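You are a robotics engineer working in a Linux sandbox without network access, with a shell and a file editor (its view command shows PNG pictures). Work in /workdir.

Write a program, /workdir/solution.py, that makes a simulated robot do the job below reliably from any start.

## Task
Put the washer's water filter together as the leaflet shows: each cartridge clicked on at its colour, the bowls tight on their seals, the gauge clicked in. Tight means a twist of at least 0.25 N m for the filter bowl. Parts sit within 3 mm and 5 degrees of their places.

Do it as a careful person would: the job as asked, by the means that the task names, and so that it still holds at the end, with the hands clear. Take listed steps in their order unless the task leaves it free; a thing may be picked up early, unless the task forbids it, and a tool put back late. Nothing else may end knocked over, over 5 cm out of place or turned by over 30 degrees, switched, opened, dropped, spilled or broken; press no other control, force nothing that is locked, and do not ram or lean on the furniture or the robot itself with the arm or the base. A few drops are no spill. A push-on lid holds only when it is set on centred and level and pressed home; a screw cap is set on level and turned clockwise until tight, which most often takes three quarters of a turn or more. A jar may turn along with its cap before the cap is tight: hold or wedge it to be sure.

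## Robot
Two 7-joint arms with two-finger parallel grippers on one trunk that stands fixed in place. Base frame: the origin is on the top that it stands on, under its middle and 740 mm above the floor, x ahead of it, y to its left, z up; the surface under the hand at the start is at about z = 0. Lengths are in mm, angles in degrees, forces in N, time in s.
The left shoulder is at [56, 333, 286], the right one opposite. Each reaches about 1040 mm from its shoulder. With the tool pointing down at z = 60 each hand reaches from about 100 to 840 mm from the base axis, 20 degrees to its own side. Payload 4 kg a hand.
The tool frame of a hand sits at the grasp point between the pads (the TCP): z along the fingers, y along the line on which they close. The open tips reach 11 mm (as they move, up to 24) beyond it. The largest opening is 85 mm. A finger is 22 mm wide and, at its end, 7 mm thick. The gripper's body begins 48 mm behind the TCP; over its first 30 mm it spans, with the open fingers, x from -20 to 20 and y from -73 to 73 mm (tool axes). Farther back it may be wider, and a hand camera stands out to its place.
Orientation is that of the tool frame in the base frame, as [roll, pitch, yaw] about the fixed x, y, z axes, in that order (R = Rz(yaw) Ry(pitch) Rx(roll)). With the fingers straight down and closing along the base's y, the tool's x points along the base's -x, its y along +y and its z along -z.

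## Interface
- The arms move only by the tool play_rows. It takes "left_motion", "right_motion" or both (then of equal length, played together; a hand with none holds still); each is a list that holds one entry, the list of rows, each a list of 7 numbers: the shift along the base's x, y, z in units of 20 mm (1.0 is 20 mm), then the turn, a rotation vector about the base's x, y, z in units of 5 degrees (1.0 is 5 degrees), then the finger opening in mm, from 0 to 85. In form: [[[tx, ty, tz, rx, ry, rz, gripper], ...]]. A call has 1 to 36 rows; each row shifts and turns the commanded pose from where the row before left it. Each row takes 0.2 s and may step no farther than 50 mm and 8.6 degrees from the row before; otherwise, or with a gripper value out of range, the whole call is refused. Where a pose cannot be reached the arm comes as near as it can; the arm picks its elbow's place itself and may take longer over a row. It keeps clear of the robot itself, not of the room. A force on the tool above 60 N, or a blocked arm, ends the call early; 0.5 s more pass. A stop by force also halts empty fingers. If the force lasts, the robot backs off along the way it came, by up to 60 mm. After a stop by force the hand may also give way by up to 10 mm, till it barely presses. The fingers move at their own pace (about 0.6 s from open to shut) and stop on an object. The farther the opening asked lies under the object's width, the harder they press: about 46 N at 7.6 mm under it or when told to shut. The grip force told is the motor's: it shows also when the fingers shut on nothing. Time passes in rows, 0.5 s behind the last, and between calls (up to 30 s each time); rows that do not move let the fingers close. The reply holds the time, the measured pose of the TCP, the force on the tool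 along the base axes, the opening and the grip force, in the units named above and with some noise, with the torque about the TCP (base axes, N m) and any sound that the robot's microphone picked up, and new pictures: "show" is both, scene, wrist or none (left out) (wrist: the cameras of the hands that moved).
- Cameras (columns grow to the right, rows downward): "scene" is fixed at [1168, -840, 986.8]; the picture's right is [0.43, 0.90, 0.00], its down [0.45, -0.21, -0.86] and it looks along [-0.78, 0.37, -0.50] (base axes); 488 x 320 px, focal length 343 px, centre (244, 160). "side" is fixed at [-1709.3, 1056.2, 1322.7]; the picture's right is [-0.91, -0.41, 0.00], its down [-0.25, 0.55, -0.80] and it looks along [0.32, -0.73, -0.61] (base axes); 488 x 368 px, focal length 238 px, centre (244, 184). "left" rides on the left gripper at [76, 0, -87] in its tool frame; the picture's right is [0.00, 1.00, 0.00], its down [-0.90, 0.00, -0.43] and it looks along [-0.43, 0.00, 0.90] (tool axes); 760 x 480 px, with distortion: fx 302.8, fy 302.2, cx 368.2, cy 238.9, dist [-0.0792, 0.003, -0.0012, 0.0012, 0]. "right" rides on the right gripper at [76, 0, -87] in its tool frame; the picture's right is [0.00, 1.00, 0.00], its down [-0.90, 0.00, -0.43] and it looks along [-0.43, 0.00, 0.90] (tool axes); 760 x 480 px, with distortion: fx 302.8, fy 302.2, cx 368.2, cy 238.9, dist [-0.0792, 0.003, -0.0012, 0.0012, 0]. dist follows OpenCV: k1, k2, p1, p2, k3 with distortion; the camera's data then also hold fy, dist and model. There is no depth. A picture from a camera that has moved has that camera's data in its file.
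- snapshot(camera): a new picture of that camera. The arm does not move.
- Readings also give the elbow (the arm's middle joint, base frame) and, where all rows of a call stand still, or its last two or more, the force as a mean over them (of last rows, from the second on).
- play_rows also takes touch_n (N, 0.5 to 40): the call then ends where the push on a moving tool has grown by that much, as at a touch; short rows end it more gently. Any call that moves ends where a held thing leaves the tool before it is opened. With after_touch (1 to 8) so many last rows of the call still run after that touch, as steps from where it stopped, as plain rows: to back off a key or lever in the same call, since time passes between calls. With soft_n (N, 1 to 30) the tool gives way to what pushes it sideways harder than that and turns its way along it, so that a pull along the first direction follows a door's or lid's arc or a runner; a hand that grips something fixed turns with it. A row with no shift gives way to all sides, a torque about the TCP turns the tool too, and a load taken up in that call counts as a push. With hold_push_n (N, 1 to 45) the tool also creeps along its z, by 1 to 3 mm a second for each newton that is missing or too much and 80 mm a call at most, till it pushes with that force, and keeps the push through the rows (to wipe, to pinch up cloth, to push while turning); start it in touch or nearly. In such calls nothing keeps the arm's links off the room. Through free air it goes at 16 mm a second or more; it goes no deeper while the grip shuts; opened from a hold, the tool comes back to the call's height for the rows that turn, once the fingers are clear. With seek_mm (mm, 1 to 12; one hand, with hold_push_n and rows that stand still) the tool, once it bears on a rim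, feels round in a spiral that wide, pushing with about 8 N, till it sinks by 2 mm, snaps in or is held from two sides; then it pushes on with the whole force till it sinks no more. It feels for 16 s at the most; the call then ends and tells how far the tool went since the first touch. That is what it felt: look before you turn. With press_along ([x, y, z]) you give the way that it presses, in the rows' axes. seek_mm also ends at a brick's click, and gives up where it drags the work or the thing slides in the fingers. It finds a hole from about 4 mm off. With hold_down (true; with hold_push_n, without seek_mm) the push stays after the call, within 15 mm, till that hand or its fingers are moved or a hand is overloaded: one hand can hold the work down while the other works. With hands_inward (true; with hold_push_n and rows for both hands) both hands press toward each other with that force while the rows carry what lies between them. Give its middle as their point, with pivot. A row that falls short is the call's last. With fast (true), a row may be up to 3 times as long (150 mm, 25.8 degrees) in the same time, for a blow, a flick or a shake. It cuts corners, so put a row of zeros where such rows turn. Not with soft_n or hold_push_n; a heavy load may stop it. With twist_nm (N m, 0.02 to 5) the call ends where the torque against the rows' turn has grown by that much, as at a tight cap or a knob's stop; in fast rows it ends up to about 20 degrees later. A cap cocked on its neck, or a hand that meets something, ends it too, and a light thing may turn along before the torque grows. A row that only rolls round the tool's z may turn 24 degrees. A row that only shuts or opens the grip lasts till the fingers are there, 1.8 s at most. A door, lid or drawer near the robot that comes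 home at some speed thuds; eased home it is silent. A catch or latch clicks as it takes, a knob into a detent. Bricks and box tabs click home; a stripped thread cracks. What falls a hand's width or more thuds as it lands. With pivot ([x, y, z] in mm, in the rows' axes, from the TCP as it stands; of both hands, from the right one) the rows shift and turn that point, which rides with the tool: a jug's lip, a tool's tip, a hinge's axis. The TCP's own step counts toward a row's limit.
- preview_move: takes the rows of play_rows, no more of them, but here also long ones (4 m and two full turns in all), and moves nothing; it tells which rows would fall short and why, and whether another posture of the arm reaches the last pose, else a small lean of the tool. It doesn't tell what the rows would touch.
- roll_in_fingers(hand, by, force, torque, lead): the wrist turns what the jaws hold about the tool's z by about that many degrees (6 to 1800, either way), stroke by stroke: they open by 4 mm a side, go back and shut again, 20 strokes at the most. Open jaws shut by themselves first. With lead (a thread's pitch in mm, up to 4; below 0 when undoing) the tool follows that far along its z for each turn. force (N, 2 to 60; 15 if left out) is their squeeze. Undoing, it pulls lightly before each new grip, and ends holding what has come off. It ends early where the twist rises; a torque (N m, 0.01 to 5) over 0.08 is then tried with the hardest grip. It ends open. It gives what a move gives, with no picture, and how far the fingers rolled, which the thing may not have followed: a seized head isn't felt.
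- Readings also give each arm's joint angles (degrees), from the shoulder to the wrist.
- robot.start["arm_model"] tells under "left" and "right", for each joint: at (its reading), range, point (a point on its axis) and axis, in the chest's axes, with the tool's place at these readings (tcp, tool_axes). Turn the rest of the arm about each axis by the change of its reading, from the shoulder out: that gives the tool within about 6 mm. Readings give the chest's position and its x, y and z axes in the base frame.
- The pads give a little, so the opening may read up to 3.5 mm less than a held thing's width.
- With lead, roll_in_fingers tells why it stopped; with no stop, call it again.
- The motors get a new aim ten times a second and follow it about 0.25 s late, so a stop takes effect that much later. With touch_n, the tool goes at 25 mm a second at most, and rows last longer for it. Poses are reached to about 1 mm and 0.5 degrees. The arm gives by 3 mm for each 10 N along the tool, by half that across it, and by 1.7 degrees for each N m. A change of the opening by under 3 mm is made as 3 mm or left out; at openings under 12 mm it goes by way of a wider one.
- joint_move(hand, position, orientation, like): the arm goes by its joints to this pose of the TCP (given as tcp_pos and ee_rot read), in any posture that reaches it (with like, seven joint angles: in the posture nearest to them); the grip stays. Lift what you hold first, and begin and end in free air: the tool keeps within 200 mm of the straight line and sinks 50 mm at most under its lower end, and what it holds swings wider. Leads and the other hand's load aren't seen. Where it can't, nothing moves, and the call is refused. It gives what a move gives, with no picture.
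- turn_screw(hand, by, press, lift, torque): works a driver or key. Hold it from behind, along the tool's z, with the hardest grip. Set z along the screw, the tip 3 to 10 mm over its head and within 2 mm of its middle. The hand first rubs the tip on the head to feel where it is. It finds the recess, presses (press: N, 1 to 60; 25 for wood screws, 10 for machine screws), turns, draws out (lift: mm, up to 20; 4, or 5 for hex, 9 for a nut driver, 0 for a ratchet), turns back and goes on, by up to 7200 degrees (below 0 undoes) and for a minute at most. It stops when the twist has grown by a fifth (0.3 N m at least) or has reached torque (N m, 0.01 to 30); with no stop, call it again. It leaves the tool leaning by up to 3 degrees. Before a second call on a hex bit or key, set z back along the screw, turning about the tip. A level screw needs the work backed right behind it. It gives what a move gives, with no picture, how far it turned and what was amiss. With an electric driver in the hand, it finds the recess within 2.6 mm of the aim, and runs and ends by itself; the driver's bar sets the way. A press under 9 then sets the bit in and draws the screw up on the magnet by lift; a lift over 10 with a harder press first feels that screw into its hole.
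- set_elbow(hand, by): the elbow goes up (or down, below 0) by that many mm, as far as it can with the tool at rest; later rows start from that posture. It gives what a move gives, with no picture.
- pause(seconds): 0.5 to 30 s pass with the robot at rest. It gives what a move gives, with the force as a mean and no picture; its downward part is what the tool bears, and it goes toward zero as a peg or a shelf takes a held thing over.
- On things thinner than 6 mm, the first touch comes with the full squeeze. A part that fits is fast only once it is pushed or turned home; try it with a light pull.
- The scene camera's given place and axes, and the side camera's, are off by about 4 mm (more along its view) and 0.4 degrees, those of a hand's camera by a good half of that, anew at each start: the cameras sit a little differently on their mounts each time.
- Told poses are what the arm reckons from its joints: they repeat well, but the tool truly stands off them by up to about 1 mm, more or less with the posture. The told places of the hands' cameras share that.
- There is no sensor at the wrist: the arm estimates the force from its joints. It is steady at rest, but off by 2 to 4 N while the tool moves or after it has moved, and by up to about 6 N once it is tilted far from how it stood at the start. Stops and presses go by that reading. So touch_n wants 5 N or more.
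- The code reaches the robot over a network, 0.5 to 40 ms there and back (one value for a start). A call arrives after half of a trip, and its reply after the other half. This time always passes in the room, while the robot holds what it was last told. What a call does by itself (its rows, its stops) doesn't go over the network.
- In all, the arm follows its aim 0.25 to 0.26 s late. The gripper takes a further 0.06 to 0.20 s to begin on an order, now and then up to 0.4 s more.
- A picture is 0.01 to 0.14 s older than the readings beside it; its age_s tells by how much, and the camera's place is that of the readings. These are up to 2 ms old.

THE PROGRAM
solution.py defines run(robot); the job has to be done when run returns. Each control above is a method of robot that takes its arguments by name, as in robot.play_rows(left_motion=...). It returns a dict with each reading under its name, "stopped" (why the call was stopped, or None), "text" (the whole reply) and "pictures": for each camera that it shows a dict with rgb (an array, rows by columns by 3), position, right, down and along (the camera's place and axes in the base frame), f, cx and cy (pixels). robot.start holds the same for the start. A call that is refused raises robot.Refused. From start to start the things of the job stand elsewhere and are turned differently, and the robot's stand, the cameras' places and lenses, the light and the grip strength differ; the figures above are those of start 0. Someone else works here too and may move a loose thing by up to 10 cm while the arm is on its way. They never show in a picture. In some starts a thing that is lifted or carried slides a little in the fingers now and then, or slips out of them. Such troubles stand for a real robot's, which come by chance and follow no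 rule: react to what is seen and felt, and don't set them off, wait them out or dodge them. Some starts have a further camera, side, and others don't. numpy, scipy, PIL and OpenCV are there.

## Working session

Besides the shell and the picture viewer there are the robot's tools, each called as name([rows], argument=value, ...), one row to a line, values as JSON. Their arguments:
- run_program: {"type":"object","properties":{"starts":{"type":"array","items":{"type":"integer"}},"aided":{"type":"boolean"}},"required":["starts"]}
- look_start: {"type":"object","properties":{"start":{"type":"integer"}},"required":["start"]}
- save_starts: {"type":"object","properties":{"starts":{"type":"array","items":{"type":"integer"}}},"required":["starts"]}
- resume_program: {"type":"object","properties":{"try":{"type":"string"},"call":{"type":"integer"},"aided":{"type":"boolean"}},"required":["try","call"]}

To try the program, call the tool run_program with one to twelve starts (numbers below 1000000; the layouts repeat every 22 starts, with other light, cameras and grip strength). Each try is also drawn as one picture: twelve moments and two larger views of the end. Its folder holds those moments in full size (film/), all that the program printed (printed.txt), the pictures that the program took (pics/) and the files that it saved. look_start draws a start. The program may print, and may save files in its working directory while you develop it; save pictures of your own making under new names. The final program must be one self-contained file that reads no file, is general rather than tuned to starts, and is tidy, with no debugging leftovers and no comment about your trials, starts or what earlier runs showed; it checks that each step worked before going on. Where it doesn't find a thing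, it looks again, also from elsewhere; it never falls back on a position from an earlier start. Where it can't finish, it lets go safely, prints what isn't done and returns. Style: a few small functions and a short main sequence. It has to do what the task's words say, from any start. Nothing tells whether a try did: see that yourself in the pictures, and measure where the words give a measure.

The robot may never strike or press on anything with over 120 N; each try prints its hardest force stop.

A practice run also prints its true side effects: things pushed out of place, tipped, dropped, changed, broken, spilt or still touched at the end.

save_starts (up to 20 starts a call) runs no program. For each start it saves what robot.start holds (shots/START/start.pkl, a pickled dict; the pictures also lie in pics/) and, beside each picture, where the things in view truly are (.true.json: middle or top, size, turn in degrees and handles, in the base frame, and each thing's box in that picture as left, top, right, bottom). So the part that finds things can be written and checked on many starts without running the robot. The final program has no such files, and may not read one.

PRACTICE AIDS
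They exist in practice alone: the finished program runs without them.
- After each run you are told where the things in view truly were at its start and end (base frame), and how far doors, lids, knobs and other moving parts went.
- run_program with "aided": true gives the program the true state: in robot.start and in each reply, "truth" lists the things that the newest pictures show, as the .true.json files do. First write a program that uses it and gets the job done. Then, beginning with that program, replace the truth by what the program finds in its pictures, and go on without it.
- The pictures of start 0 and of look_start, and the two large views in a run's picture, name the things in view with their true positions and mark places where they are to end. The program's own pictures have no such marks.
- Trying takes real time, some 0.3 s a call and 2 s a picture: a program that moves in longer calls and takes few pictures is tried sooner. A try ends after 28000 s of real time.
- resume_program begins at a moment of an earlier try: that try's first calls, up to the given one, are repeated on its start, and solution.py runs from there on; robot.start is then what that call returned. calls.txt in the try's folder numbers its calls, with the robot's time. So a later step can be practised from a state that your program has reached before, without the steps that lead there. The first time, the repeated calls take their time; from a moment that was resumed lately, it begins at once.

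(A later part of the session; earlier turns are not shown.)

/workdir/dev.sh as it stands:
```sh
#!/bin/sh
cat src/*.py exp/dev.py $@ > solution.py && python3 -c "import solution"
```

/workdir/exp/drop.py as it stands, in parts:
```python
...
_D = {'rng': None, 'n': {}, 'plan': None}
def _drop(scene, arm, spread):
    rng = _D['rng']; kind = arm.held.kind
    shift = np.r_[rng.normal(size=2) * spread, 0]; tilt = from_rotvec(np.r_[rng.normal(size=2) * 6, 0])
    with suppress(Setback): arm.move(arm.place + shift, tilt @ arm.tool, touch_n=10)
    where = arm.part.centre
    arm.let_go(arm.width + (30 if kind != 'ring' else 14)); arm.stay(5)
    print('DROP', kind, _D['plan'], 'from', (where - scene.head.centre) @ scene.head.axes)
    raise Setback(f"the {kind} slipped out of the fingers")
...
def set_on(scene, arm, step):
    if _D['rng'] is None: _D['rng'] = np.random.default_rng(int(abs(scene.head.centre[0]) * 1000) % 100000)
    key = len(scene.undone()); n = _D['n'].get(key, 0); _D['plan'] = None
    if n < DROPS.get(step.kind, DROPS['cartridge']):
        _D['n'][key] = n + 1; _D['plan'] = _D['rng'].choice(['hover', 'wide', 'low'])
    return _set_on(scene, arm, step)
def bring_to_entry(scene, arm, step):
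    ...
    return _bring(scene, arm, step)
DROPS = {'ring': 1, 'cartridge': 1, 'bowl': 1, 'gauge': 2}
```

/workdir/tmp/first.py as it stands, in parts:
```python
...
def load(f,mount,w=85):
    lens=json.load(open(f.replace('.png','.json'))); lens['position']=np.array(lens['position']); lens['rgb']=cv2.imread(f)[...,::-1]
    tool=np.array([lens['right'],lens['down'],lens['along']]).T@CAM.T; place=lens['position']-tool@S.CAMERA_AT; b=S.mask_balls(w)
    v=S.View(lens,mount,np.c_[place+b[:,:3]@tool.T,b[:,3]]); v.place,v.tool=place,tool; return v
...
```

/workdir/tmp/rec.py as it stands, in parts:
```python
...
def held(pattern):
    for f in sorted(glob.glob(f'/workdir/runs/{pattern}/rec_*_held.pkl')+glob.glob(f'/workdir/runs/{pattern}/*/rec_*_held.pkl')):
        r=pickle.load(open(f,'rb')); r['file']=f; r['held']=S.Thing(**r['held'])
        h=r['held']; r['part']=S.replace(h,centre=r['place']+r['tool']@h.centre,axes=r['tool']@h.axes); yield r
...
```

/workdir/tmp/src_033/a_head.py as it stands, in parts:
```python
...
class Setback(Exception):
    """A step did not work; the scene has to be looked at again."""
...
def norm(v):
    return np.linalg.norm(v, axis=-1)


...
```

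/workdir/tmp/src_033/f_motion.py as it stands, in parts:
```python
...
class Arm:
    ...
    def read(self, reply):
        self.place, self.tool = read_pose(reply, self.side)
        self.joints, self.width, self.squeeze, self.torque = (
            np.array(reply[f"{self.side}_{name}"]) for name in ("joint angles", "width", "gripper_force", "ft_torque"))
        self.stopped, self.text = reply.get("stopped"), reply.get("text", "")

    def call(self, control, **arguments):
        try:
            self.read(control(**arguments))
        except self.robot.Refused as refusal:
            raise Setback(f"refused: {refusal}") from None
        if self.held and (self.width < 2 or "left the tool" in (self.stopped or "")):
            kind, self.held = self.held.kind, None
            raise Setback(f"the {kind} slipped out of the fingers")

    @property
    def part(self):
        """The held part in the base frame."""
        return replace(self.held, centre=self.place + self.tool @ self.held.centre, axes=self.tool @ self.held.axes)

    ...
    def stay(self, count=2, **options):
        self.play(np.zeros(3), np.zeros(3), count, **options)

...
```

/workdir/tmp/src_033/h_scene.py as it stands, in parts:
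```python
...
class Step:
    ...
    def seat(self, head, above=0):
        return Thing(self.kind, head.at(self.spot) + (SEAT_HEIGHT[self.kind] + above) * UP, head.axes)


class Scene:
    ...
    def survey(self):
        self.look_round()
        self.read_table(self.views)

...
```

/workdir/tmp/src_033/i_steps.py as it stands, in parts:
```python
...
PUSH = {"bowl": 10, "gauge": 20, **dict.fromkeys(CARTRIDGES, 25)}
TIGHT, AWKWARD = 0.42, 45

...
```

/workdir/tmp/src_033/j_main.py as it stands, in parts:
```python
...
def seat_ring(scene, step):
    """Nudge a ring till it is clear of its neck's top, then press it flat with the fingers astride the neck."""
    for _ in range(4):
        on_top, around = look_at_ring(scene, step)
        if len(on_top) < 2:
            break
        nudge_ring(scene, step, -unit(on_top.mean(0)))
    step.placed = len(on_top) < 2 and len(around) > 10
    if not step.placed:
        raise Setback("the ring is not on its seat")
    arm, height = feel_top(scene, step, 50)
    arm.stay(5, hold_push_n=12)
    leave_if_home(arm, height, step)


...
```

```bash
cd /workdir && for r in 033_start46 033_start51; do grep -A9 "== feel_top .* ring" runs/$r/printed.txt | grep -E "touc7|hold12|rows\[.*, 1[01][0-9]\.|left the" | cut -c1-150; done
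```

```text
  #68 rows[0.9, 0.3, -69.7]r0o50 touc12 r t186 p[202.8, 46.2, 100.9] F[-2.2, 0.3, -3.0] Tz0.08 w50.0/0.1  
  #69 rows[-0.1, -0.2, -46.1]r0o50 touc7 r t188 p[202.8, 46.4, 61.0] F[0.6, -1.9, 0.0] Tz0.02 w50.0/0.1   the force on the tool changed by as much as 
  #70 rows[0.0, 0.0, 0.0]r0o50 hold12 r t190 p[203.4, 47.2, 60.1] F[-0.4, -1.0, 11.8] Tz-0.04 w50.8/3.5  
  #71 rows[0.0, 0.0, 110.4]r0o50 r t191 p[202.7, 46.8, 100.2] F[0.7, 1.1, -1.5] Tz-0.06 w50.0/0.1   the held thing left the tool; the commanded pose i
Setback: stopped in row 3 (right hand): the held thing left the tool; the commanded pose is now the measured one
  #130 rows[-0.1, 0.0, -70.2]r0o50 touc12 r t365 p[201.7, 45.4, 101.0] F[0.8, 0.3, 0.2] Tz0.11 w50.4/0.1  
  #131 rows[0.6, 0.0, -46.2]r0o50 touc7 r t367 p[202.9, 45.4, 60.9] F[-0.6, 1.3, -0.9] Tz0.04 w50.4/0.2   the force on the tool changed by as much as 
  #132 rows[0.0, 0.0, 0.0]r0o50 hold12 r t369 p[202.7, 45.5, 60.5] F[-1.2, -3.1, 11.3] Tz0.03 w51.1/3.2  
  #133 rows[0.0, 0.0, 110.5]r0o50 r t370 p[202.9, 44.5, 95.3] F[-0.4, -0.2, -0.7] Tz-0.05 w50.4/0.0   the held thing left the tool; the commanded pose
Setback: stopped in row 2 (right hand): the held thing left the tool; the commanded pose is now the measured one
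  #186 rows[0.3, -0.3, -69.6]r0o50 touc12 r t527 p[202.3, 45.0, 100.7] F[0.8, -0.6, -2.7] Tz0.15 w50.0/0.1  
  #187 rows[-0.0, 1.0, -45.9]r0o50 touc7 r t530 p[201.9, 46.3, 60.6] F[-0.8, 2.0, -0.5] Tz-0.03 w50.0/0.0   the force on the tool changed by as much a
  #188 rows[0.0, 0.0, 0.0]r0o50 hold12 r t531 p[201.8, 46.8, 60.2] F[-1.9, -1.3, 10.9] Tz0.02 w51.5/4.4  
  #189 rows[0.0, 0.0, 110.2]r0o50 r t532 p[202.2, 46.1, 99.6] F[0.4, 1.0, -2.5] Tz-0.13 w50.0/0.1   the held thing left the tool; the commanded pose i
Setback: stopped in row 3 (right hand): the held thing left the tool; the commanded pose is now the measured one
  #248 rows[0.1, 1.4, -69.6]r0o50 touc12 l t709 p[202.2, 46.3, 101.1] F[1.2, 0.3, 1.6] Tz0.1 w50.4/0.2  
  #249 rows[-0.7, -0.0, -46.3]r0o50 touc7 l t712 p[201.2, 47.0, 60.6] F[1.5, 0.4, 1.1] Tz0.02 w50.4/0.0   the force on the tool changed by as much as 
  #285 rows[-0.8, 0.4, -69.9]r0o50 touc12 r t771 p[252.7, -21.6, 100.6] F[-0.8, -0.3, -2.5] Tz0.14 w50.0/0.1  
  #286 rows[0.4, 0.2, -45.8]r0o50 touc7 r t774 p[253.9, -21.0, 60.6] F[-0.3, 0.0, 0.1] Tz-0.07 w50.0/0.2   the force on the tool changed by as much as
  #287 rows[0.0, 0.0, 0.0]r0o50 hold12 r t775 p[253.7, -20.9, 60.0] F[-1.5, -0.9, 12.3] Tz-0.05 w51.1/3.8  
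  #288 rows[0.0, 0.0, 110.7]r0o50 r t776 p[252.6, -21.3, 100.6] F[-1.0, 0.9, -1.8] Tz-0.06 w50.0/0.1   the held thing left the tool; the commanded pos
Setback: stopped in row 3 (right hand): the held thing left the tool; the commanded pose is now the measured one
  #342 rows[0.2, 0.7, -69.9]r0o50 touc12 l t948 p[254.2, -20.2, 101.0] F[0.4, -1.1, 0.8] Tz-0.02 w50.4/0.1  
  #343 rows[-0.5, -0.7, -46.2]r0o50 touc7 l t950 p[254.0, -21.5, 60.6] F[1.2, 0.6, 1.5] Tz0.01 w50.4/0.1   the force on the tool changed by as much as
  #385 rows[0.1, 0.7, -69.8]r0o50 touc12 l t1020 p[305.8, -88.0, 100.9] F[0.1, -0.9, 0.7] Tz0.04 w50.4/0.2  
  #386 rows[-0.1, -0.3, -46.1]r0o50 touc7 l t1023 p[306.0, -88.5, 61.0] F[0.7, 0.3, 1.6] Tz-0.01 w50.4/0.1   the force on the tool changed by as much 
  #449 rows[1.1, 0.1, -70.2]r0o50 touc12 r t1198 p[305.9, -88.3, 101.0] F[-0.4, 1.5, -1.8] Tz0.13 w49.7/0.0  
  #450 rows[0.3, 0.1, -46.2]r0o50 touc7 r t1201 p[306.7, -88.9, 60.7] F[-0.1, 2.3, -0.2] Tz0.09 w50.0/0.1   the force on the tool changed by as much a
  #451 rows[0.0, 0.0, 0.0]r0o50 hold12 r t1202 p[307.2, -88.4, 60.3] F[0.2, 0.4, 11.9] Tz0.04 w50.8/3.4  
  #452 rows[0.0, 0.0, 110.7]r0o50 r t1204 p[306.2, -88.3, 166.1] F[-1.0, 1.3, -3.6] Tz0.02 w49.7/0.0  
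  #75 rows[0.7, -0.2, -70.0]r0o50 touc12 l t216 p[141.9, -49.0, 100.2] F[0.6, -1.1, -0.7] Tz0.09 w49.9/0.0  
  #76 rows[1.0, -0.6, 0.6]r0o50 l t217 p[143.6, -50.7, 101.4] F[0.5, 0.4, -0.3] Tz-0.09 w49.9/0.1  
  #77 rows[-0.7, 1.1, -0.6]r0o50 l t218 p[142.9, -49.4, 101.3] F[0.0, 0.0, 0.2] Tz-0.03 w49.9/0.1  
  #78 rows[0.0, -0.2, -46.5]r0o50 touc7 l t220 p[142.9, -49.2, 61.3] F[0.9, 0.0, -0.5] Tz-0.09 w50.4/0.8   the force on the tool changed by as much as
  #79 rows[0.0, 0.0, 0.0]r0o50 hold12 l t222 p[142.8, -49.4, 60.4] F[1.6, 1.9, 10.9] Tz-0.03 w51.2/3.4  
  #141 rows[-0.7, -0.4, -69.5]r0o50 touc12 l t407 p[141.6, -49.4, 101.6] F[0.3, -0.3, -0.4] Tz-0.04 w50.4/0.0  
  #142 rows[0.1, -0.1, -46.8]r0o50 touc7 l t410 p[141.5, -50.0, 60.7] F[-0.6, -1.4, 0.4] Tz-0.03 w50.9/0.2   the force on the tool changed by as much 
  #143 rows[0.0, 0.0, 0.0]r0o50 hold12 l t412 p[141.6, -49.3, 60.9] F[-1.4, 2.4, 15.9] Tz-0.05 w48.3/7.0  
  #144 rows[0.0, 0.0, 109.4]r0o50 l t414 p[141.4, -49.5, 163.5] F[1.4, -0.1, -1.2] Tz-0.21 w49.6/0.1  
  #178 rows[-0.4, -0.5, -70.1]r0o50 touc12 r t472 p[218.3, -12.4, 100.2] F[-1.0, 0.2, 0.3] Tz0.16 w49.9/0.0  
  #179 rows[0.3, 0.3, -45.4]r0o50 touc7 r t475 p[219.1, -11.5, 60.2] F[-2.0, -0.3, 1.6] Tz-0.08 w49.9/0.4   the force on the tool changed by as much a
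  #180 rows[0.0, 0.0, 0.0]r0o50 hold12 r t476 p[218.9, -11.2, 59.8] F[-1.1, -1.4, 13.4] Tz-0.1 w50.4/2.7  
  #181 rows[0.0, 0.0, 111.1]r0o50 r t478 p[218.5, -12.3, 167.4] F[-1.3, 0.5, -1.5] Tz0.07 w49.9/0.0  
  #209 rows[0.1, 0.1, -69.2]r0o50 touc12 r t515 p[294.7, 25.7, 101.1] F[-1.1, 0.0, 0.0] Tz0.14 w49.9/0.0  
  #210 rows[0.6, 0.4, -46.3]r0o50 touc7 r t518 p[296.2, 26.0, 60.3] F[-0.2, 1.0, 0.8] Tz0.17 w49.9/0.0   the force on the tool changed by as much as w
  #211 rows[0.0, 0.0, 0.0]r0o50 hold12 r t519 p[295.5, 26.8, 59.6] F[-1.5, -1.2, 12.6] Tz0.2 w50.9/4.5  
  #212 rows[0.0, 0.0, 110.4]r0o50 r t521 p[295.9, 25.7, 165.1] F[-1.7, 0.6, -1.8] Tz-0.02 w49.9/0.1  
```

```bash
cd /workdir && python3 - <<'EOF'
def sub(f,a,b):
    s=open(f).read(); assert s.count(a)==1,(f,a,s.count(a)); open(f,'w').write(s.replace(a,b))
sub('src/j_main.py','''    arm.stay(5, hold_push_n=12)
''','''    if arm.place[2] > height + 1.5:
        arm.stay(5, hold_push_n=12)
''')
sub('src/f_motion.py','''        if self.held and (self.width < 2 or "left the tool" in (self.stopped or "")):
            kind, self.held = self.held.kind, None
            raise Setback(f"the {kind} slipped out of the fingers")
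''','''        emptied = "left the tool" in (self.stopped or "")
        self.stopped = None if emptied else self.stopped
        if self.held and (emptied or self.width < 2):
            kind, self.held = self.held.kind, None
            raise Setback(f"the {kind} slipped out of the fingers")
''')
sub('src/i_steps.py','TIGHT, AWKWARD = 0.42, 45','TIGHT, AWKWARD = 0.42, 60')
EOF
sed -n '/== put_down t1868/,/== choose/p' runs/033_start46/printed.txt | cut -c1-170; sed -n '/== pick_up t1944/,/Setback/p' runs/033_start46/printed.txt | grep -E ">" | cut -c1-170; sed -n '/== put_down t1151/,/Setback/p' runs/033_start51/printed.txt | cut -c1-170
```

```text
== put_down t1868
  #686 jm l t1871 p[347.8, 72.5, 129.2] F[1.9, 1.4, -0.5] Tz0.01 w78.1/40.7 q[86, 38, 67, 115, -42, 57, -88] dq1 
  #687 rows[0.2, 0.0, -70.3]r0o0 touc12 l t1874 p[348.0, 73.0, 58.7] F[0.9, 1.8, 1.0] Tz-0.04 w78.1/40.8  
  #688 rows[0.0, -0.5, -43.8]r0o0 touc7 l t1877 p[348.6, 71.7, 21.1] F[1.9, 1.0, 0.0] Tz0.07 w77.8/40.4   the force on the tool changed by as much as was asked; the 
  #689 rows[0.0, 0.0, 0.0]r0o85 l t1878 p[348.5, 72.0, 21.3] F[0.6, 2.1, -0.4] Tz-0.02 w85.3/0.1  
  #690 rows[0.0, 0.0, 107.9]r0o85 l t1880 p[347.9, 71.9, 129.6] F[1.1, 0.5, -1.0] Tz-0.08 w85.3/0.1  
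== choose 4s [33.0, 36.0]
   > find_again sediment m1.00 at[347.7  63.5  18.2] tilt90.0 err[-1.3 -0.5  2.2] truetilt90 moved [-0.9 -7.6  0. ]
== put_down t1151
  #444 jm l t1153 p[475.2, 377.4, 136.5] F[1.5, 0.4, -0.5] Tz-0.18 w32.3/43.2 q[-59, 51, -49, 96, -2, 59, -70] dq2 
  #445 rows[0.8, -0.3, -69.8]r0o0 touc12 l t1156 p[476.7, 376.1, 67.0] F[1.3, 0.0, 0.5] Tz-0.07 w32.3/43.7  
  #446 rows[-0.7, 1.0, -44.3]r0o0 touc7 l t1159 p[476.2, 377.6, 26.7] F[0.0, -0.4, 0.6] Tz0.02 w32.3/43.2   the force on the tool changed by as much as was asked; the 
  #447 rows[0.0, 0.0, 0.0]r0o42 l t1160 p[476.2, 377.6, 26.7] F[0.0, -0.7, 0.4] Tz0.04 w41.9/0.0  
  #448 rows[0.0, 0.0, 109.8]r0o42 l t1161 p[476.2, 377.7, 137.2] F[1.3, 0.3, -0.1] Tz-0.13 w41.9/0.0  
== choose 6s [65.0, 31.0]
== pick_up t1161 carbon right cost10 open46 tilt35 place[476.1 330.5  27.4]
  #449 jm l t1170 p[426.3, 476.3, 170.3] F[2.0, -0.3, 0.1] Tz-0.26 w41.9/0.0 q[-71, 48, -64, 95, 21, 71, -34] dq3 
  #450 jm l t1172 p[388.2, 622.6, 230.3] F[1.9, -1.6, -0.9] Tz-0.17 w41.9/0.1 q[-85, 48, -82, 92, 48, 83, -2] dq3 
  #451 rows[0.0, 0.0, 0.0]r0o46 r t1174 p[391.3, -471.3, 293.3] F[-1.5, 0.3, -1.8] Tz0.03 w46.4/0.2  
  #452 jm r t1176 p[506.8, -280.5, 280.1] F[-1.4, -0.2, -1.4] Tz0.09 w46.4/0.0 q[-36, 29, -55, 88, 14, 71, 11] dq1 
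  #453 jm r t1178 p[498.4, -25.4, 243.2] F[-0.7, 0.5, -1.4] Tz-0.04 w46.4/0.1 q[-5, 43, -55, 77, 17, 69, 12] dq0 
  #454 jm r t1180 p[463.4, 157.8, 183.4] F[0.7, 0.9, -1.0] Tz0.13 w46.4/0.2 q[16, 50, -46, 75, 12, 50, 9] dq0 
  #455 jm r t1182 p[476.6, 330.8, 137.3] F[1.0, -1.3, -0.9] Tz-0.08 w46.4/0.1 q[33, 64, -45, 56, 25, 42, 29] dq0 
  #456 snap right
   > find_again carbon m1.00 at[472.1 361.2  16. ] tilt90.0 err[ 0.1 -0.8 -0. ] truetilt90 moved [-4.1  0.7 -0. ]
Setback: the carbon is not where it was
```

```bash
cd /workdir && python3 - <<'EOF'
s=open('exp/drop.py').read()
s=s.replace("""_D['rng'].choice(['hover', 'wide', 'low'])
""","""_D['rng'].choice(['hover', 'wide', 'low', 'wide', 'lift', 'mid'])
    if _D['plan'] == 'lift': _drop(scene, arm, 12)
    if _D['plan'] == 'mid':
        swing, goal = arm.swing_to, step.seat(scene.head).centre; limit = _D['rng'].uniform(90, 200)
        def swing_to(joints):
            for share in (3, 2, 1):
                swing(arm.joints + (joints - arm.joints) / share)
                if arm.held and norm((arm.part.centre - goal)[:2]) < limit:
                    del arm.swing_to; _drop(scene, arm, 5)
        arm.swing_to = swing_to
""")
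s=s.replace("DROPS = {'ring': 1, 'cartridge': 1, 'bowl': 1, 'gauge': 2}","DROPS = {'ring': 2, 'cartridge': 1, 'bowl': 1, 'gauge': 1}")
open('exp/drop.py','w').write(s)
EOF
./dev.sh exp/drop.py
```

```text
(no output)
```

run_program(starts=[70,72,76,79], aided=true)

```text
start 70: the program ran to its end; ended at 5049 s after 1831 calls; force stops 0; side effects: wf bowl0 on the floor; picture: runs/034_start70/film.png
truly, at the start (base frame, mm): filter head middle [260.0, -1.0, 30.0], turned -27.0 degrees; seal ring middle [267.0, 338.0, 19.0], turned -98.0 degrees; seal ring middle [257.0, 267.0, 19.0], turned -98.0 degrees; seal ring middle [246.0, 196.0, 19.0], turned -98.0 degrees; sediment cartridge middle [468.0, 192.0, 16.0], turned 161.0 degrees; filter bowl middle [376.0, -236.0, 35.0], turned 54.0 degrees; carbon cartridge middle [396.0, 314.0, 24.0], turned 79.0 degrees; filter bowl middle [416.0, -342.0, 27.0], turned -7.0 degrees; resin cartridge middle [313.0, 176.0, 24.0], turned 97.0 degrees; filter bowl middle [204.0, -359.0, 35.0], turned 33.0 degrees; pressure gauge middle [235.0, -228.0, 25.0], turned 25.0 degrees; filter leaflet middle [576.0, -19.0, 133.0], turned -91.0 degrees; seal board middle [301.0, 261.0, 9.0], turned -98.0 degrees; bowl board middle [285.0, -315.0, 11.0], turned -90.0 degrees
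truly, at the end (base frame, mm): filter head middle [260.0, -2.0, 30.0], turned -27.0 degrees; seal ring middle [273.0, 26.0, 38.0], turned -71.0 degrees; seal ring middle [198.0, 65.0, 38.0], turned 23.0 degrees; seal ring middle [349.0, -13.0, 38.0], turned -43.0 degrees; sediment cartridge middle [198.0, 64.0, 75.0], turned 40.0 degrees; filter bowl middle [229.0, 1050.0, -713.0], turned -23.0 degrees; carbon cartridge middle [274.0, 25.0, 75.0], turned -48.0 degrees; filter bowl middle [274.0, 25.0, 85.0], turned -98.0 degrees; resin cartridge middle [349.0, -14.0, 75.0], turned -116.0 degrees; filter bowl middle [198.0, 64.0, 85.0], turned -26.0 degrees; pressure gauge middle [236.0, -228.0, 25.0], turned 25.0 degrees; blue shorts middle [539.0, -399.0, 33.0], its own corners (two of the hem, then the upper outer ends) [[493.0, -389.0, 1.0], [502.0, -519.0, 1.0], [607.0, -518.0, 6.0], [632.0, -369.0, 2.0]], the middle of its top edge [559.0, -475.0, 1.0], 18% lying open; iron middle [140.0, 770.0, 215.0], turned 70.0 degrees; bowl board middle [285.0, -315.0, 11.0], turned -90.0 degrees; seal board middle [301.0, 261.0, 9.0], turned -98.0 degrees
truly, parts that move: iron heat dial turns from 0 (shut) to 270 (open) degrees: 0 at the start, 0 to 0 on the way, 0 at the end
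 snap left
  #1808 jm l t4956 p[374.5, 125.5, 213.2] F[-0.7, 1.1, -0.4] Tz-0.14 w83.6/0.1 q[81, 38, 69, 97, -23, 79, 19] dq3 
  #1809 jm l t4959 p[399.5, 0.9, 187.6] F[0.0, 2.5, 0.0] Tz-0.02 w83.6/0.1 q[67, 40, 32, 79, -10, 78, 5] dq2 
  #1810 jm l t4961 p[391.4, -154.6, 219.8] F[0.2, 3.5, 1.5] Tz0.07 w83.6/0.0 q[56, 42, 1, 61, -1, 77, -7] dq0 
  #1811 jm l t4963 p[346.4, -55.2, 175.1] F[0.4, 2.4, 0.5] Tz-0.02 w83.6/0.0 q[32, 45, -40, 75, 23, 81, -6] dq1 
  #1812 jm l t4966 p[360.0, -7.3, 233.8] F[0.4, 2.8, 1.6] Tz-0.06 w83.6/0.0 q[6, 48, -81, 90, 47, 84, -5] dq3 
  #1813 jm l t4968 p[393.5, 191.6, 225.2] F[-1.1, 1.9, 1.8] Tz0.04 w83.6/0.1 q[-32, 44, -90, 107, 44, 77, -4] dq2 
  #1814 jm l t4970 p[323.9, 355.0, 207.0] F[0.7, 2.2, 1.5] Tz0.01 w83.6/0.1 q[-70, 43, -104, 124, 44, 74, -6] dq1 
  #1815 jm l t4973 p[313.1, 408.4, 250.1] F[0.3, 2.0, -0.3] Tz-0.03 w83.6/0.0 q[-94, 27, -102, 118, 28, 70, -49] dq1 
  #1816 snap left
  #1817 jm l t4977 p[387.0, 552.3, 229.3] F[1.1, 3.0, 1.0] Tz-0.06 w83.6/0.2 q[-83, 45, -86, 100, 45, 80, -102] dq4 
  #1818 jm r t4987 p[264.0, -536.5, 250.6] F[2.3, -1.9, -0.2] Tz-0.16 w85.2/0.1 q[-36, 1, 9, 116, 0, 62, -147] dq9 
  #1819 snap right
  #1820 jm r t4995 p[314.7, -402.0, 266.3] F[2.1, -1.9, -0.5] Tz-0.27 w85.2/0.1 q[-19, -3, -2, 117, 0, 66, -2] dq7 
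  #1821 jm r t5002 p[292.2, -274.5, 280.1] F[1.8, -1.3, -0.2] Tz0.02 w85.2/0.1 q[12, -8, -1, 119, 0, 69, 143] dq1 
  #1822 snap right
  #1823 jm r t5005 p[259.1, -167.0, 279.9] F[3.2, -2.8, -1.2] Tz-0.05 w85.2/0.1 q[34, -5, -4, 116, 0, 68, 118] dq4 
  #1824 snap right
  #1825 jm r t5013 p[409.2, -154.2, 280.7] F[1.7, -0.3, 0.1] Tz-0.13 w85.2/0.1 q[27, 13, 0, 97, 0, 70, -32] dq0 
  #1826 snap right
  #1827 jm r t5015 p[396.6, -327.4, 280.6] F[1.7, -1.7, -0.3] Tz-0.13 w85.2/0.2 q[2, 6, 2, 105, 0, 69, -6] dq2 
  #1828 snap right
  #1829 jm r t5017 p[432.1, -473.8, 280.1] F[2.6, -1.6, 1.1] Tz-0.19 w85.2/0.1 q[-20, 14, 1, 95, -1, 70, -2] dq1 
  #1830 snap right
== survey 32s [-632.  564.] [0.1 1.  0. ] 
   > head m0.89 at[260.8  -0.4  30. ] tilt0.0 err[0.8 1.6 0. ] truetilt0 
   > gauge m0.81 at[ 236.4 -227.1   24. ] tilt0.0 err[ 0.4  0.9 -1. ] truetilt0 
   > leaflet [array([571.9, -18.4, 119.9]), array([621.6, -18.9,  70. ])]
== choose 0s []
Setback: the bowl was not found
== withdraw t5017
== clear_hands t5017
== clear_hands t5017
  #1831 jm r t5049 p[400.8, -477.7, 290.5] F[2.2, -1.0, -1.6] Tz-0.07 w85.2/0.1 q[-25, 10, -1, 99, 0, 71, 23] dq1 
Not done: bowl, gauge
END t 5048.9

start 72: the program ran to its end; ended at 5227 s after 1874 calls; force stops 0; side effects: none; picture: runs/034_start72/film.png
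truly, at the start (base frame, mm): filter head middle [194.0, -82.0, 30.0], turned 84.0 degrees; seal ring middle [240.0, 267.0, 19.0], turned -90.0 degrees; seal ring middle [240.0, 195.0, 19.0], turned -90.0 degrees; seal ring middle [240.0, 123.0, 19.0], turned -90.0 degrees; sediment cartridge middle [432.0, 149.0, 16.0], turned 144.0 degrees; filter bowl middle [434.0, -314.0, 27.0], turned -31.0 degrees; carbon cartridge middle [360.0, 284.0, 24.0], turned -88.0 degrees; filter bowl middle [329.0, -376.0, 35.0], turned 134.0 degrees; resin cartridge middle [348.0, 94.0, 24.0], turned 54.0 degrees; filter bowl middle [248.0, -381.0, 35.0], turned -6.0 degrees; pressure gauge middle [253.0, -278.0, 25.0], turned -81.0 degrees; filter leaflet middle [574.0, -19.0, 133.0], turned -87.0 degrees; seal board middle [285.0, 195.0, 9.0], turned -90.0 degrees; bowl board middle [286.0, -359.0, 11.0], turned -87.0 degrees
truly, at the end (base frame, mm): 
truly, parts that move: iron heat dial turns from 0 (shut) to 270 (open) degrees: 0 at the start, 0 to 0 on the way, 0 at the end
.7/0.1 q[85, 41, 113, 111, -37, 88, -132] dq0 
  #1848 snap left
  #1849 jm l t5118 p[339.5, 153.8, 245.3] F[1.4, -0.1, 0.8] Tz0.18 w84.7/0.1 q[90, 27, 82, 107, -24, 76, 5] dq2 
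  #1850 jm l t5126 p[291.4, 30.7, 249.8] F[0.4, -0.1, 2.2] Tz0.12 w84.7/0.1 q[90, 16, 49, 104, -13, 66, 143] dq7 
  #1851 snap left
  #1852 jm l t5136 p[291.8, 12.1, 250.0] F[0.3, -0.4, 1.0] Tz0.05 w84.7/0.1 q[91, 19, 50, 101, -16, 67, -51] dq2 
  #1853 snap left
  #1854 jm l t5140 p[360.1, 148.7, 228.0] F[-1.0, -0.7, 3.3] Tz0.18 w84.7/0.0 q[82, 28, 74, 106, -26, 74, 6] dq3 
  #1855 jm l t5144 p[395.0, 255.2, 249.9] F[0.3, 0.1, 2.0] Tz0.16 w84.7/0.1 q[75, 39, 102, 110, -39, 82, 64] dq3 
  #1856 snap left
  #1857 jm l t5145 p[363.4, 400.9, 250.2] F[1.2, -0.2, 1.5] Tz0.26 w84.7/0.2 q[54, 39, 108, 115, -37, 81, 59] dq3 
  #1858 snap left
  #1859 jm l t5154 p[412.2, 491.1, 209.5] F[-0.9, -1.2, 2.7] Tz0.24 w84.7/0.0 q[27, 58, 106, 107, -55, 94, -94] dq1 
  #1860 jm r t5159 p[362.8, -467.3, 257.5] F[1.6, 1.0, 0.1] Tz-0.16 w85.0/0.0 q[37, 21, 82, 108, -20, 72, -48] dq1 
  #1861 jm r t5164 p[324.7, -448.0, 250.4] F[7.0, 2.9, 0.4] Tz-0.09 w85.0/0.1 q[52, 29, 107, 118, -28, 73, -134] dq2 
  #1862 snap right
  #1863 jm r t5178 p[336.4, -326.5, 280.4] F[3.9, 2.0, 0.3] Tz-0.13 w85.0/0.0 q[87, -17, 71, 115, 16, 71, 139] dq0 
  #1864 snap right
  #1865 jm r t5181 p[311.5, -197.5, 290.8] F[4.6, 2.4, -0.6] Tz-0.13 w85.0/0.0 q[71, -7, 35, 116, 8, 66, 147] dq0 
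  #1866 jm r t5183 p[230.2, -88.5, 249.8] F[3.9, 0.9, 1.1] Tz0.02 w85.0/0.0 q[68, 2, 14, 116, -1, 62, 156] dq14 
  #1867 snap right
  #1868 jm r t5192 p[341.9, -151.3, 280.0] F[2.6, 2.0, -2.0] Tz-0.25 w85.0/0.1 q[36, 6, 5, 106, -1, 69, -4] dq4 
  #1869 snap right
  #1870 jm r t5194 p[395.0, -335.0, 280.0] F[3.7, 3.1, -0.9] Tz-0.19 w85.0/0.1 q[2, 6, 4, 106, 0, 68, 30] dq3 
  #1871 snap right
  #1872 jm r t5196 p[320.5, -440.3, 249.9] F[4.0, 0.5, 0.8] Tz0.03 w85.0/0.0 q[-9, 0, 14, 118, 0, 62, 28] dq14 
  #1873 snap right
== survey 31s [-680.  512.] [-0.  1. -0.] 
   > head m0.85 at[191.9 -81.8  30. ] tilt0.0 err[-1.1  0.2  0. ] truetilt0 
   > gauge m0.84 at[ 247.6 -233.3   19.7] tilt166.2 err[-1.4  0.7 -1.3] truetilt165 
   > leaflet [array([565.2, -19. , 119.9]), array([614.8, -16.6,  70. ])]
== choose 0s []
Setback: the bowl was not found
== withdraw t5196
== clear_hands t5196
== clear_hands t5196
  #1874 jm r t5227 p[400.7, -398.1, 289.8] F[4.6, 0.1, 0.2] Tz-0.21 w85.0/0.0 q[-10, 7, 1, 102, 0, 71, 12] dq1 
Not done: bowl, gauge
END t 5227.4

start 76: the program ran to its end; ended at 5002 s after 1923 calls; force stops 0; side effects: none; picture: runs/034_start76/film.png
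truly, at the start (base frame, mm): filter head middle [222.0, -48.0, 30.0], turned -7.0 degrees; seal ring middle [270.0, 338.0, 19.0], turned -103.0 degrees; seal ring middle [253.0, 268.0, 19.0], turned -103.0 degrees; seal ring middle [237.0, 198.0, 19.0], turned -103.0 degrees; sediment cartridge middle [435.0, 231.0, 16.0], turned -178.0 degrees; filter bowl middle [437.0, -276.0, 27.0], turned -18.0 degrees; carbon cartridge middle [357.0, 313.0, 47.0], turned -103.0 degrees; filter bowl middle [321.0, -353.0, 35.0], turned -172.0 degrees; resin cartridge middle [394.0, 136.0, 16.0], turned 55.0 degrees; filter bowl middle [231.0, -383.0, 53.0], turned -85.0 degrees; pressure gauge middle [182.0, -247.0, 25.0], turned -32.0 degrees; filter leaflet middle [549.0, 56.0, 133.0], turned -88.0 degrees; seal board middle [297.0, 257.0, 9.0], turned -103.0 degrees
truly, at the end (base frame, mm): filter head middle [222.0, -48.0, 30.0], turned -7.0 degrees; seal ring middle [225.0, -19.0, 38.0], turned -63.0 degrees; seal ring middle [311.0, -28.0, 38.0], turned -12.0 degrees; seal ring middle [141.0, -8.0, 38.0], turned 29.0 degrees; sediment cartridge middle [141.0, -8.0, 75.0], turned 160.0 degrees; filter bowl middle [426.0, -272.0, 27.0], turned -18.0 degrees; carbon cartridge middle [226.0, -18.0, 75.0], turned -125.0 degrees; filter bowl middle [142.0, -8.0, 85.0], turned -153.0 degrees; resin cartridge middle [310.0, -28.0, 75.0], turned 35.0 degrees; filter bowl middle [89.0, -148.0, 27.0], turned -51.0 degrees; pressure gauge middle [120.0, -293.0, 19.0], turned -159.0 degrees; blue shorts middle [539.0, -399.0, 33.0], its own corners (two of the hem, then the upper outer ends) [[493.0, -389.0, 1.0], [502.0, -519.0, 1.0], [607.0, -518.0, 6.0], [632.0, -369.0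, 2.0]], the middle of its top edge [559.0, -475.0, 1.0], 18% lying open; bowl board middle [271.0, -329.0, 11.0], turned -85.0 degrees; seal board middle [297.0, 257.0, 9.0], turned -103.0 degrees; iron heat dial middle [145.0, 784.0, 218.0], turned to 0.0 degrees (shut 0.0, open 270.0); iron middle [140.0, 770.0, 215.0], turned 70.0 degrees
truly, parts that move: iron heat dial turns from 0 (shut) to 270 (open) degrees: 0 at the start, 0 to 0 on the way, 0 at the end
4 rows[0.0, 0.0, 0.0]r0o40 r t4958 p[141.9, -8.0, 133.9] F[0.7, -2.0, 6.8] Tz-0.1 w54.0/46.0  
  #1905 rows[0.0, 0.0, 0.0]r0o66 r t4959 p[141.8, -8.3, 134.0] F[0.7, -1.6, 1.9] Tz-0.1 w66.0/0.1  
  #1906 rows[0.0, 0.0, 0.0]r0o66 r t4960 p[141.8, -8.3, 134.0] F[0.7, -1.5, 1.9] Tz-0.1 w66.0/0.1  
   > twist 0.04 [([222.0, -48.0, 30.0], -7.0), ([142.0, -8.0, 85.0], 123.0)]
  #1907 rows[0.0, 0.0, 0.0]r276o66 r t4965 p[142.1, -8.1, 131.7] F[1.8, -2.5, 2.4] Tz-0.07 w66.0/0.0  
  #1908 rows[-0.0, 0.5, 1.7]r1o66 r t4965 p[142.0, -7.1, 133.6] F[1.6, -1.8, 1.2] Tz-0.09 w66.0/0.1  
  #1909 rows[0.0, 0.0, 0.0]r0o38 r t4967 p[142.1, -7.2, 133.8] F[1.6, -1.9, 1.7] Tz-0.08 w54.0/46.0  
  #1910 rows[0.0, 0.0, 0.0]r270o38 hold8 twis0.35 r t4977 p[142.1, -6.7, 133.8] F[0.2, -3.9, 7.4] Tz0.07 w54.0/46.0  
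  #1911 rows[0.0, 0.0, 0.0]r6o38 r t4979 p[142.0, -7.1, 133.8] F[0.3, -2.8, 8.4] Tz0.09 w54.0/45.7  
  #1912 rows[0.0, 0.0, 0.0]r0o38 r t4980 p[142.0, -7.1, 133.8] F[0.2, -2.8, 8.3] Tz0.06 w54.0/45.6  
  #1913 rows[0.0, 0.0, 0.0]r0o66 r t4981 p[142.0, -7.1, 133.8] F[0.8, -1.4, 2.6] Tz0.01 w66.3/0.0  
  #1914 rows[0.0, 0.0, 0.0]r0o66 r t4982 p[142.0, -7.1, 133.8] F[0.8, -1.4, 2.7] Tz0.04 w66.3/0.0  
   > twist 0.05 [([222.0, -48.0, 30.0], -7.0), ([142.0, -8.0, 85.0], -153.0)]
  #1915 rows[0.0, 0.0, 111.5]r0o66 r t4984 p[141.6, -7.4, 243.7] F[0.9, -2.7, 1.6] Tz-0.01 w66.3/0.1  
== feel_top t4984 bowl
  #1916 rows[0.0, 0.0, 0.0]r0o0 r t4985 p[141.8, -7.0, 243.5] F[0.5, -1.6, 1.8] Tz0.02 w0.0/34.9  
  #1917 jm r t4990 p[142.1, -7.5, 264.0] F[1.1, -1.5, 1.3] Tz-0.09 w0.0/34.7 q[74, 6, -2, 108, 0, 66, -76] dq2 
  #1918 snap right
   > measure_head head m0.91 at[222.4 -47.2  30. ] tilt0.0 err[0.4 0.8 0. ] truetilt0 moved [-0.5 -0.  -0. ]
  #1919 rows[-0.5, -0.2, -69.9]r0o0 touc12 r t4993 p[141.6, -8.2, 194.0] F[0.1, -1.3, 3.6] Tz-0.1 w0.0/34.6  
  #1920 rows[-0.0, 0.5, -45.9]r0o0 touc7 r t4996 p[141.0, -7.2, 154.0] F[2.2, -1.1, 4.1] Tz-0.13 w0.0/36.0   the force on the tool changed by as much as was asked; the 
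  #1921 rows[0.0, 0.0, 110.0]r0o0 r t4997 p[141.8, -7.2, 264.2] F[0.4, -1.5, 2.3] Tz-0.12 w0.0/34.0  
Setback: the bowl did not come tight
== withdraw t4997
== clear_hands t4997
== clear_hands t4997
  #1922 jm r t4999 p[376.1, -119.2, 233.8] F[-0.4, -0.3, 2.4] Tz-0.07 w0.0/34.9 q[47, 16, 20, 103, -9, 65, -69] dq0 
  #1923 jm r t5002 p[488.2, -399.9, 216.2] F[0.1, -1.6, 1.8] Tz-0.01 w0.0/34.6 q[19, 25, 41, 98, -18, 64, -62] dq2 
Not done: bowl, bowl, bowl, gauge
END t 5001.5

start 79: the program ran to its end; ended at 1128 s after 340 calls; force stops 0; side effects: none; picture: runs/034_start79/film.png
truly, at the start (base frame, mm): filter head middle [229.0, -18.0, 30.0], turned -35.0 degrees; seal ring middle [235.0, 314.0, 19.0], turned -84.0 degrees; seal ring middle [242.0, 242.0, 19.0], turned -84.0 degrees; seal ring middle [250.0, 170.0, 19.0], turned -84.0 degrees; sediment cartridge middle [467.0, 189.0, 16.0], turned -38.0 degrees; filter bowl middle [394.0, -200.0, 27.0], turned 21.0 degrees; carbon cartridge middle [296.0, 310.0, 24.0], turned 153.0 degrees; filter bowl middle [354.0, -394.0, 35.0], turned -129.0 degrees; resin cartridge middle [300.0, 178.0, 24.0], turned 158.0 degrees; filter bowl middle [262.0, -386.0, 35.0], turned -2.0 degrees; pressure gauge middle [210.0, -244.0, 25.0], turned -128.0 degrees; filter leaflet middle [542.0, -71.0, 133.0], turned -91.0 degrees; seal board middle [287.0, 247.0, 9.0], turned -84.0 degrees
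truly, at the end (base frame, mm): filter head middle [229.0, -18.0, 30.0], turned -35.0 degrees; seal ring middle [235.0, 314.0, 19.0], turned -84.0 degrees; seal ring middle [242.0, 242.0, 19.0], turned -84.0 degrees; seal ring middle [122.0, 79.0, 19.0], turned -136.0 degrees; sediment cartridge middle [467.0, 189.0, 16.0], turned -38.0 degrees; filter bowl middle [394.0, -200.0, 27.0], turned 21.0 degrees; carbon cartridge middle [296.0, 310.0, 24.0], turned 153.0 degrees; filter bowl middle [354.0, -394.0, 35.0], turned -129.0 degrees; resin cartridge middle [300.0, 178.0, 24.0], turned 158.0 degrees; filter bowl middle [262.0, -386.0, 35.0], turned -2.0 degrees; pressure gauge middle [210.0, -244.0, 25.0], turned -128.0 degrees; blue shorts middle [539.0, -399.0, 33.0], its own corners (two of the hem, then the upper outer ends) [[493.0, -389.0, 1.0], [502.0, -519.0, 1.0], [607.0, -517.0, 6.0], [632.0, -369.0, 2.0]], the middle of its top edge [559.0, -475.0, 1.0], 18% lying open; seal board middle [287.0, 247.0, 9.0], turned -84.0 degrees; bowl board middle [288.0, -320.0, 11.0], turned -92.0 degrees; iron heat dial middle [145.0, 784.0, 218.0], turned to 0.0 degrees (shut 0.0, open 270.0); iron middle [140.0, 770.0, 215.0], turned 70.0 degrees
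truly, parts that move: iron heat dial turns from 0 (shut) to 270 (open) degrees: 0 at the start, 0 to 0 on the way, 0 at the end
2/0.0 q[-93, 0, -65, 111, -1, 68, -64] dq8 
  #325 jm r t1058 p[254.8, -507.5, 250.0] F[0.5, -0.1, 1.2] Tz0.16 w85.2/0.0 q[-137, -13, -78, 118, -15, 65, -123] dq1 
  #326 snap right
  #327 jm r t1060 p[300.0, -423.1, 265.2] F[0.3, -0.7, -0.1] Tz0.13 w85.2/0.1 q[-106, -12, -70, 117, -13, 68, -128] dq0 
  #328 jm r t1062 p[309.2, -330.5, 280.0] F[0.5, 0.1, -0.2] Tz-0.03 w85.2/0.1 q[-74, -12, -60, 116, -11, 70, -132] dq1 
  #329 snap right
  #330 jm r t1070 p[322.4, -221.0, 286.1] F[0.5, -0.9, -0.7] Tz0.0 w85.2/0.1 q[-40, 2, -63, 110, 3, 71, 3] dq1 
  #331 jm r t1077 p[290.0, -74.1, 280.1] F[0.7, 0.8, 0.3] Tz-0.02 w85.2/0.0 q[-6, 18, -70, 103, 18, 72, 136] dq0 
  #332 snap right
  #333 jm r t1089 p[358.5, -60.2, 279.6] F[1.0, -0.6, -0.3] Tz-0.01 w85.2/0.1 q[5, 22, -51, 94, 17, 73, -86] dq0 
  #334 snap right
  #335 jm r t1092 p[385.2, -188.6, 270.6] F[1.7, 0.7, 0.6] Tz0.0 w85.2/0.0 q[6, 12, -24, 101, 8, 70, -53] dq0 
  #336 jm r t1094 p[372.7, -302.4, 280.4] F[0.1, -0.2, 1.1] Tz0.2 w85.2/0.0 q[0, 3, -5, 109, 0, 68, -20] dq5 
  #337 snap right
  #338 jm r t1097 p[406.0, -514.2, 280.0] F[1.2, 0.0, 1.2] Tz0.12 w85.2/0.0 q[-26, 13, 2, 96, -1, 70, 26] dq2 
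  #339 snap right
== survey 46s [-632.  564.] [-0.1  1.   0. ] 
   > head m0.88 at[228.9 -17.3  30. ] tilt0.0 err[-0.1  0.7  0. ] truetilt0 
   > ring m1.00 at[241.6 243.   19.3] tilt0.0 err[-0.4  1.   0.3] truetilt0 
   > ring m0.99 at[234.3 314.5  19.5] tilt0.0 err[-0.7  0.5  0.5] truetilt0 
   > ring m0.95 at[122.   78.9  19.3] tilt41.9 err[-0.  -0.1  0.3] truetilt42 
   > sediment m0.82 at[466.1 189.7  15.9] tilt90.0 err[-0.9  0.7 -0.1] truetilt90 
   > carbon m0.98 at[295.4 311.4  24.6] tilt90.0 err[-0.6  1.4  0.6] truetilt90 
   > resin m0.94 at[298.9 179.6  24.1] tilt90.0 err[-1.1  1.6  0.1] truetilt90 
   > bowl m0.86 at[ 262.5 -385.7   33.6] tilt90.0 err[ 0.5  0.3 -1.4] truetilt89 
   > bowl m0.82 at[ 354.1 -394.1   33.5] tilt90.0 err[ 0.1 -0.1 -1.5] truetilt89 
   > bowl m0.85 at[ 393.6 -198.7   25.4] tilt90.0 err[-0.4  1.3 -1.6] truetilt90 
   > gauge m0.83 at[ 209.7 -243.7   23.1] tilt0.0 err[-0.3  0.3 -1.9] truetilt0 
   > leaflet [array([534.4, -72.5, 119.9]), array([584.1, -73.2,  70. ])]
== choose 0s [inf]
Setback: no arm can take the ring
== withdraw t1097
== clear_hands t1097
== clear_hands t1097
  #340 jm r t1128 p[400.8, -479.0, 289.8] F[2.5, -0.4, 0.6] Tz0.11 w85.2/0.1 q[-24, 10, 0, 98, 0, 71, 24] dq0 
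Not done: ring, ring, ring, sediment, carbon, resin, bowl, bowl, bowl, gauge
END t 1128.0
```

```bash
cd /workdir; for r in 70 72 76 79; do echo "### $r"; grep -E "^Setback|^DROP|^Not done|^The filter|RING|== put_down|BUG|REFUSED" runs/034_start$r/printed.txt | sed 's/Setback: the .* slipped out of the fingers/slip/; s/   > RING \([0-9]* [0-9]*\).*, \([0-9]*\).0\], \([0-9]*\)).*/R\1 z\2 t\3/; s/DROP \(.*\) from.*/D \1/; s/Setback: //' | cut -c1-80 | uniq -c | awk '{c=$1; $1=""; printf "%s%s;", (c>1? " "c"x":""), $0} END {print ""}'; done; python3 - <<'EOF'
import pickle,glob
for f in sorted(glob.glob('runs/034_start72/rec*survey.pkl'))[-10:]:
    r=pickle.load(open(f,'rb')); print(f[-15:],[(t['centre'],t['tilt']) for t in r['truth'] if t['name']=='filter bowl'])
EOF
```

```text
### 70
 D ring lift; slip; D ring wide; slip; 2x something is in the way to the ring; slip; R0 22 z55 t179; slip; D ring lift; slip; the fingers missed the ring; D ring hover; slip; R0 22 z38 t0; something is in the way to the ring; D ring wide; slip; D ring mid; slip; R0 23 z38 t0; == put_down t2385; D resin wide; slip; D resin wide; slip; == put_down t2980; D sediment low; slip; == put_down t3176; slip; D bowl low; slip; D bowl wide; slip; == put_down t4024; #1531 jm right REFUSED it found no way there; nothing moved; D bowl lift; slip; 7x the bowl was not found; Not done: bowl, gauge;
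### 72
 2x slip; D ring mid; slip; D ring wide; slip; R0 23 z38 t180; D ring lift; slip; the fingers missed the ring; D ring mid; 2x slip; R0 22 z38 t0; something is in the way to the ring; D ring wide; slip; D ring hover; slip; R0 22 z38 t0; D resin lift; slip; D resin hover; slip; == put_down t2654; D sediment wide; slip; the sediment did not go on; == put_down t2960; == put_down t3114; the sediment is not where it was; == put_down t3347; D bowl mid; slip; D bowl wide; slip; something is in the way of the bowl; == put_down t3962; 8x the bowl was not found; Not done: bowl, gauge;
### 76
 D ring low; slip; R0 22 z38 t0; slip; D ring lift; 4x slip; the fingers missed the ring; R0 22 z38 t0; D ring hover; slip; R0 23 z38 t180; D carbon lift; slip; the sediment is not where it was; D resin wide; slip; == put_down t2212; D sediment hover; slip; D bowl mid; slip; 7x the bowl did not come tight; Not done: bowl, bowl, bowl, gauge;
### 79
 D ring wide; slip; 7x no arm can take the ring; Not done: ring, ring, ring, sediment, carbon, resin, bowl, bowl, bowl, gauge;
1331_survey.pkl [([436.0, -316.0, 27.0], 89), ([372.0, -215.0, 27.0], 90), ([248.0, -381.0, 35.0], 90)]
1458_survey.pkl [([436.0, -316.0, 27.0], 89), ([312.0, -99.0, 45.0], 180), ([155.0, -164.0, 85.0], 0)]
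1524_survey.pkl [([382.0, 40.0, 27.0], 89), ([313.0, -99.0, 45.0], 180), ([155.0, -164.0, 85.0], 0)]
1639_survey.pkl [([164.0, -79.0, 94.0], 0), ([314.0, -99.0, 45.0], 180), ([155.0, -164.0, 85.0], 0)]
1684_survey.pkl [([164.0, -79.0, 94.0], 0), ([314.0, -99.0, 45.0], 180), ([155.0, -164.0, 85.0], 0)]
1726_survey.pkl [([164.0, -79.0, 94.0], 0), ([314.0, -99.0, 45.0], 180), ([155.0, -164.0, 85.0], 0)]
1755_survey.pkl [([164.0, -79.0, 94.0], 0), ([314.0, -99.0, 45.0], 180), ([155.0, -164.0, 85.0], 0)]
1795_survey.pkl [([164.0, -79.0, 94.0], 0), ([314.0, -99.0, 45.0], 180), ([155.0, -164.0, 85.0], 0)]
1833_survey.pkl [([164.0, -79.0, 94.0], 0), ([314.0, -99.0, 45.0], 180), ([155.0, -164.0, 85.0], 0)]
1873_survey.pkl [([164.0, -79.0, 94.0], 0), ([314.0, -99.0, 45.0], 180), ([155.0, -164.0, 85.0], 0)]
```

```bash
cd /workdir/tmp && cat v1.py | head -20; python3 v1.py $(ls ../runs/034_start79/rec*survey.pkl | tail -1) "[122,79,19]" 60
```

```text
from first import *
r,views=later(sys.argv[1]); c=np.array(eval(sys.argv[2]),float); R=float(sys.argv[3]) if len(sys.argv)>3 else 70
ims=[]
for v in views:
    p=v.project(c[None])[0]; s=R*v.lens['f']/S.norm(c-v.eye)
    if not(40<p[0]<720 and 40<p[1]<440): continue
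    M=np.array([[s/130,0,p[0]-s],[0,s/130,p[1]-s]])
    ims.append(cv2.warpAffine(v.lens['rgb'],M,(260,260),flags=cv2.INTER_CUBIC|cv2.WARP_INVERSE_MAP)[::-1,::-1,::-1])
sheet(ims)
```

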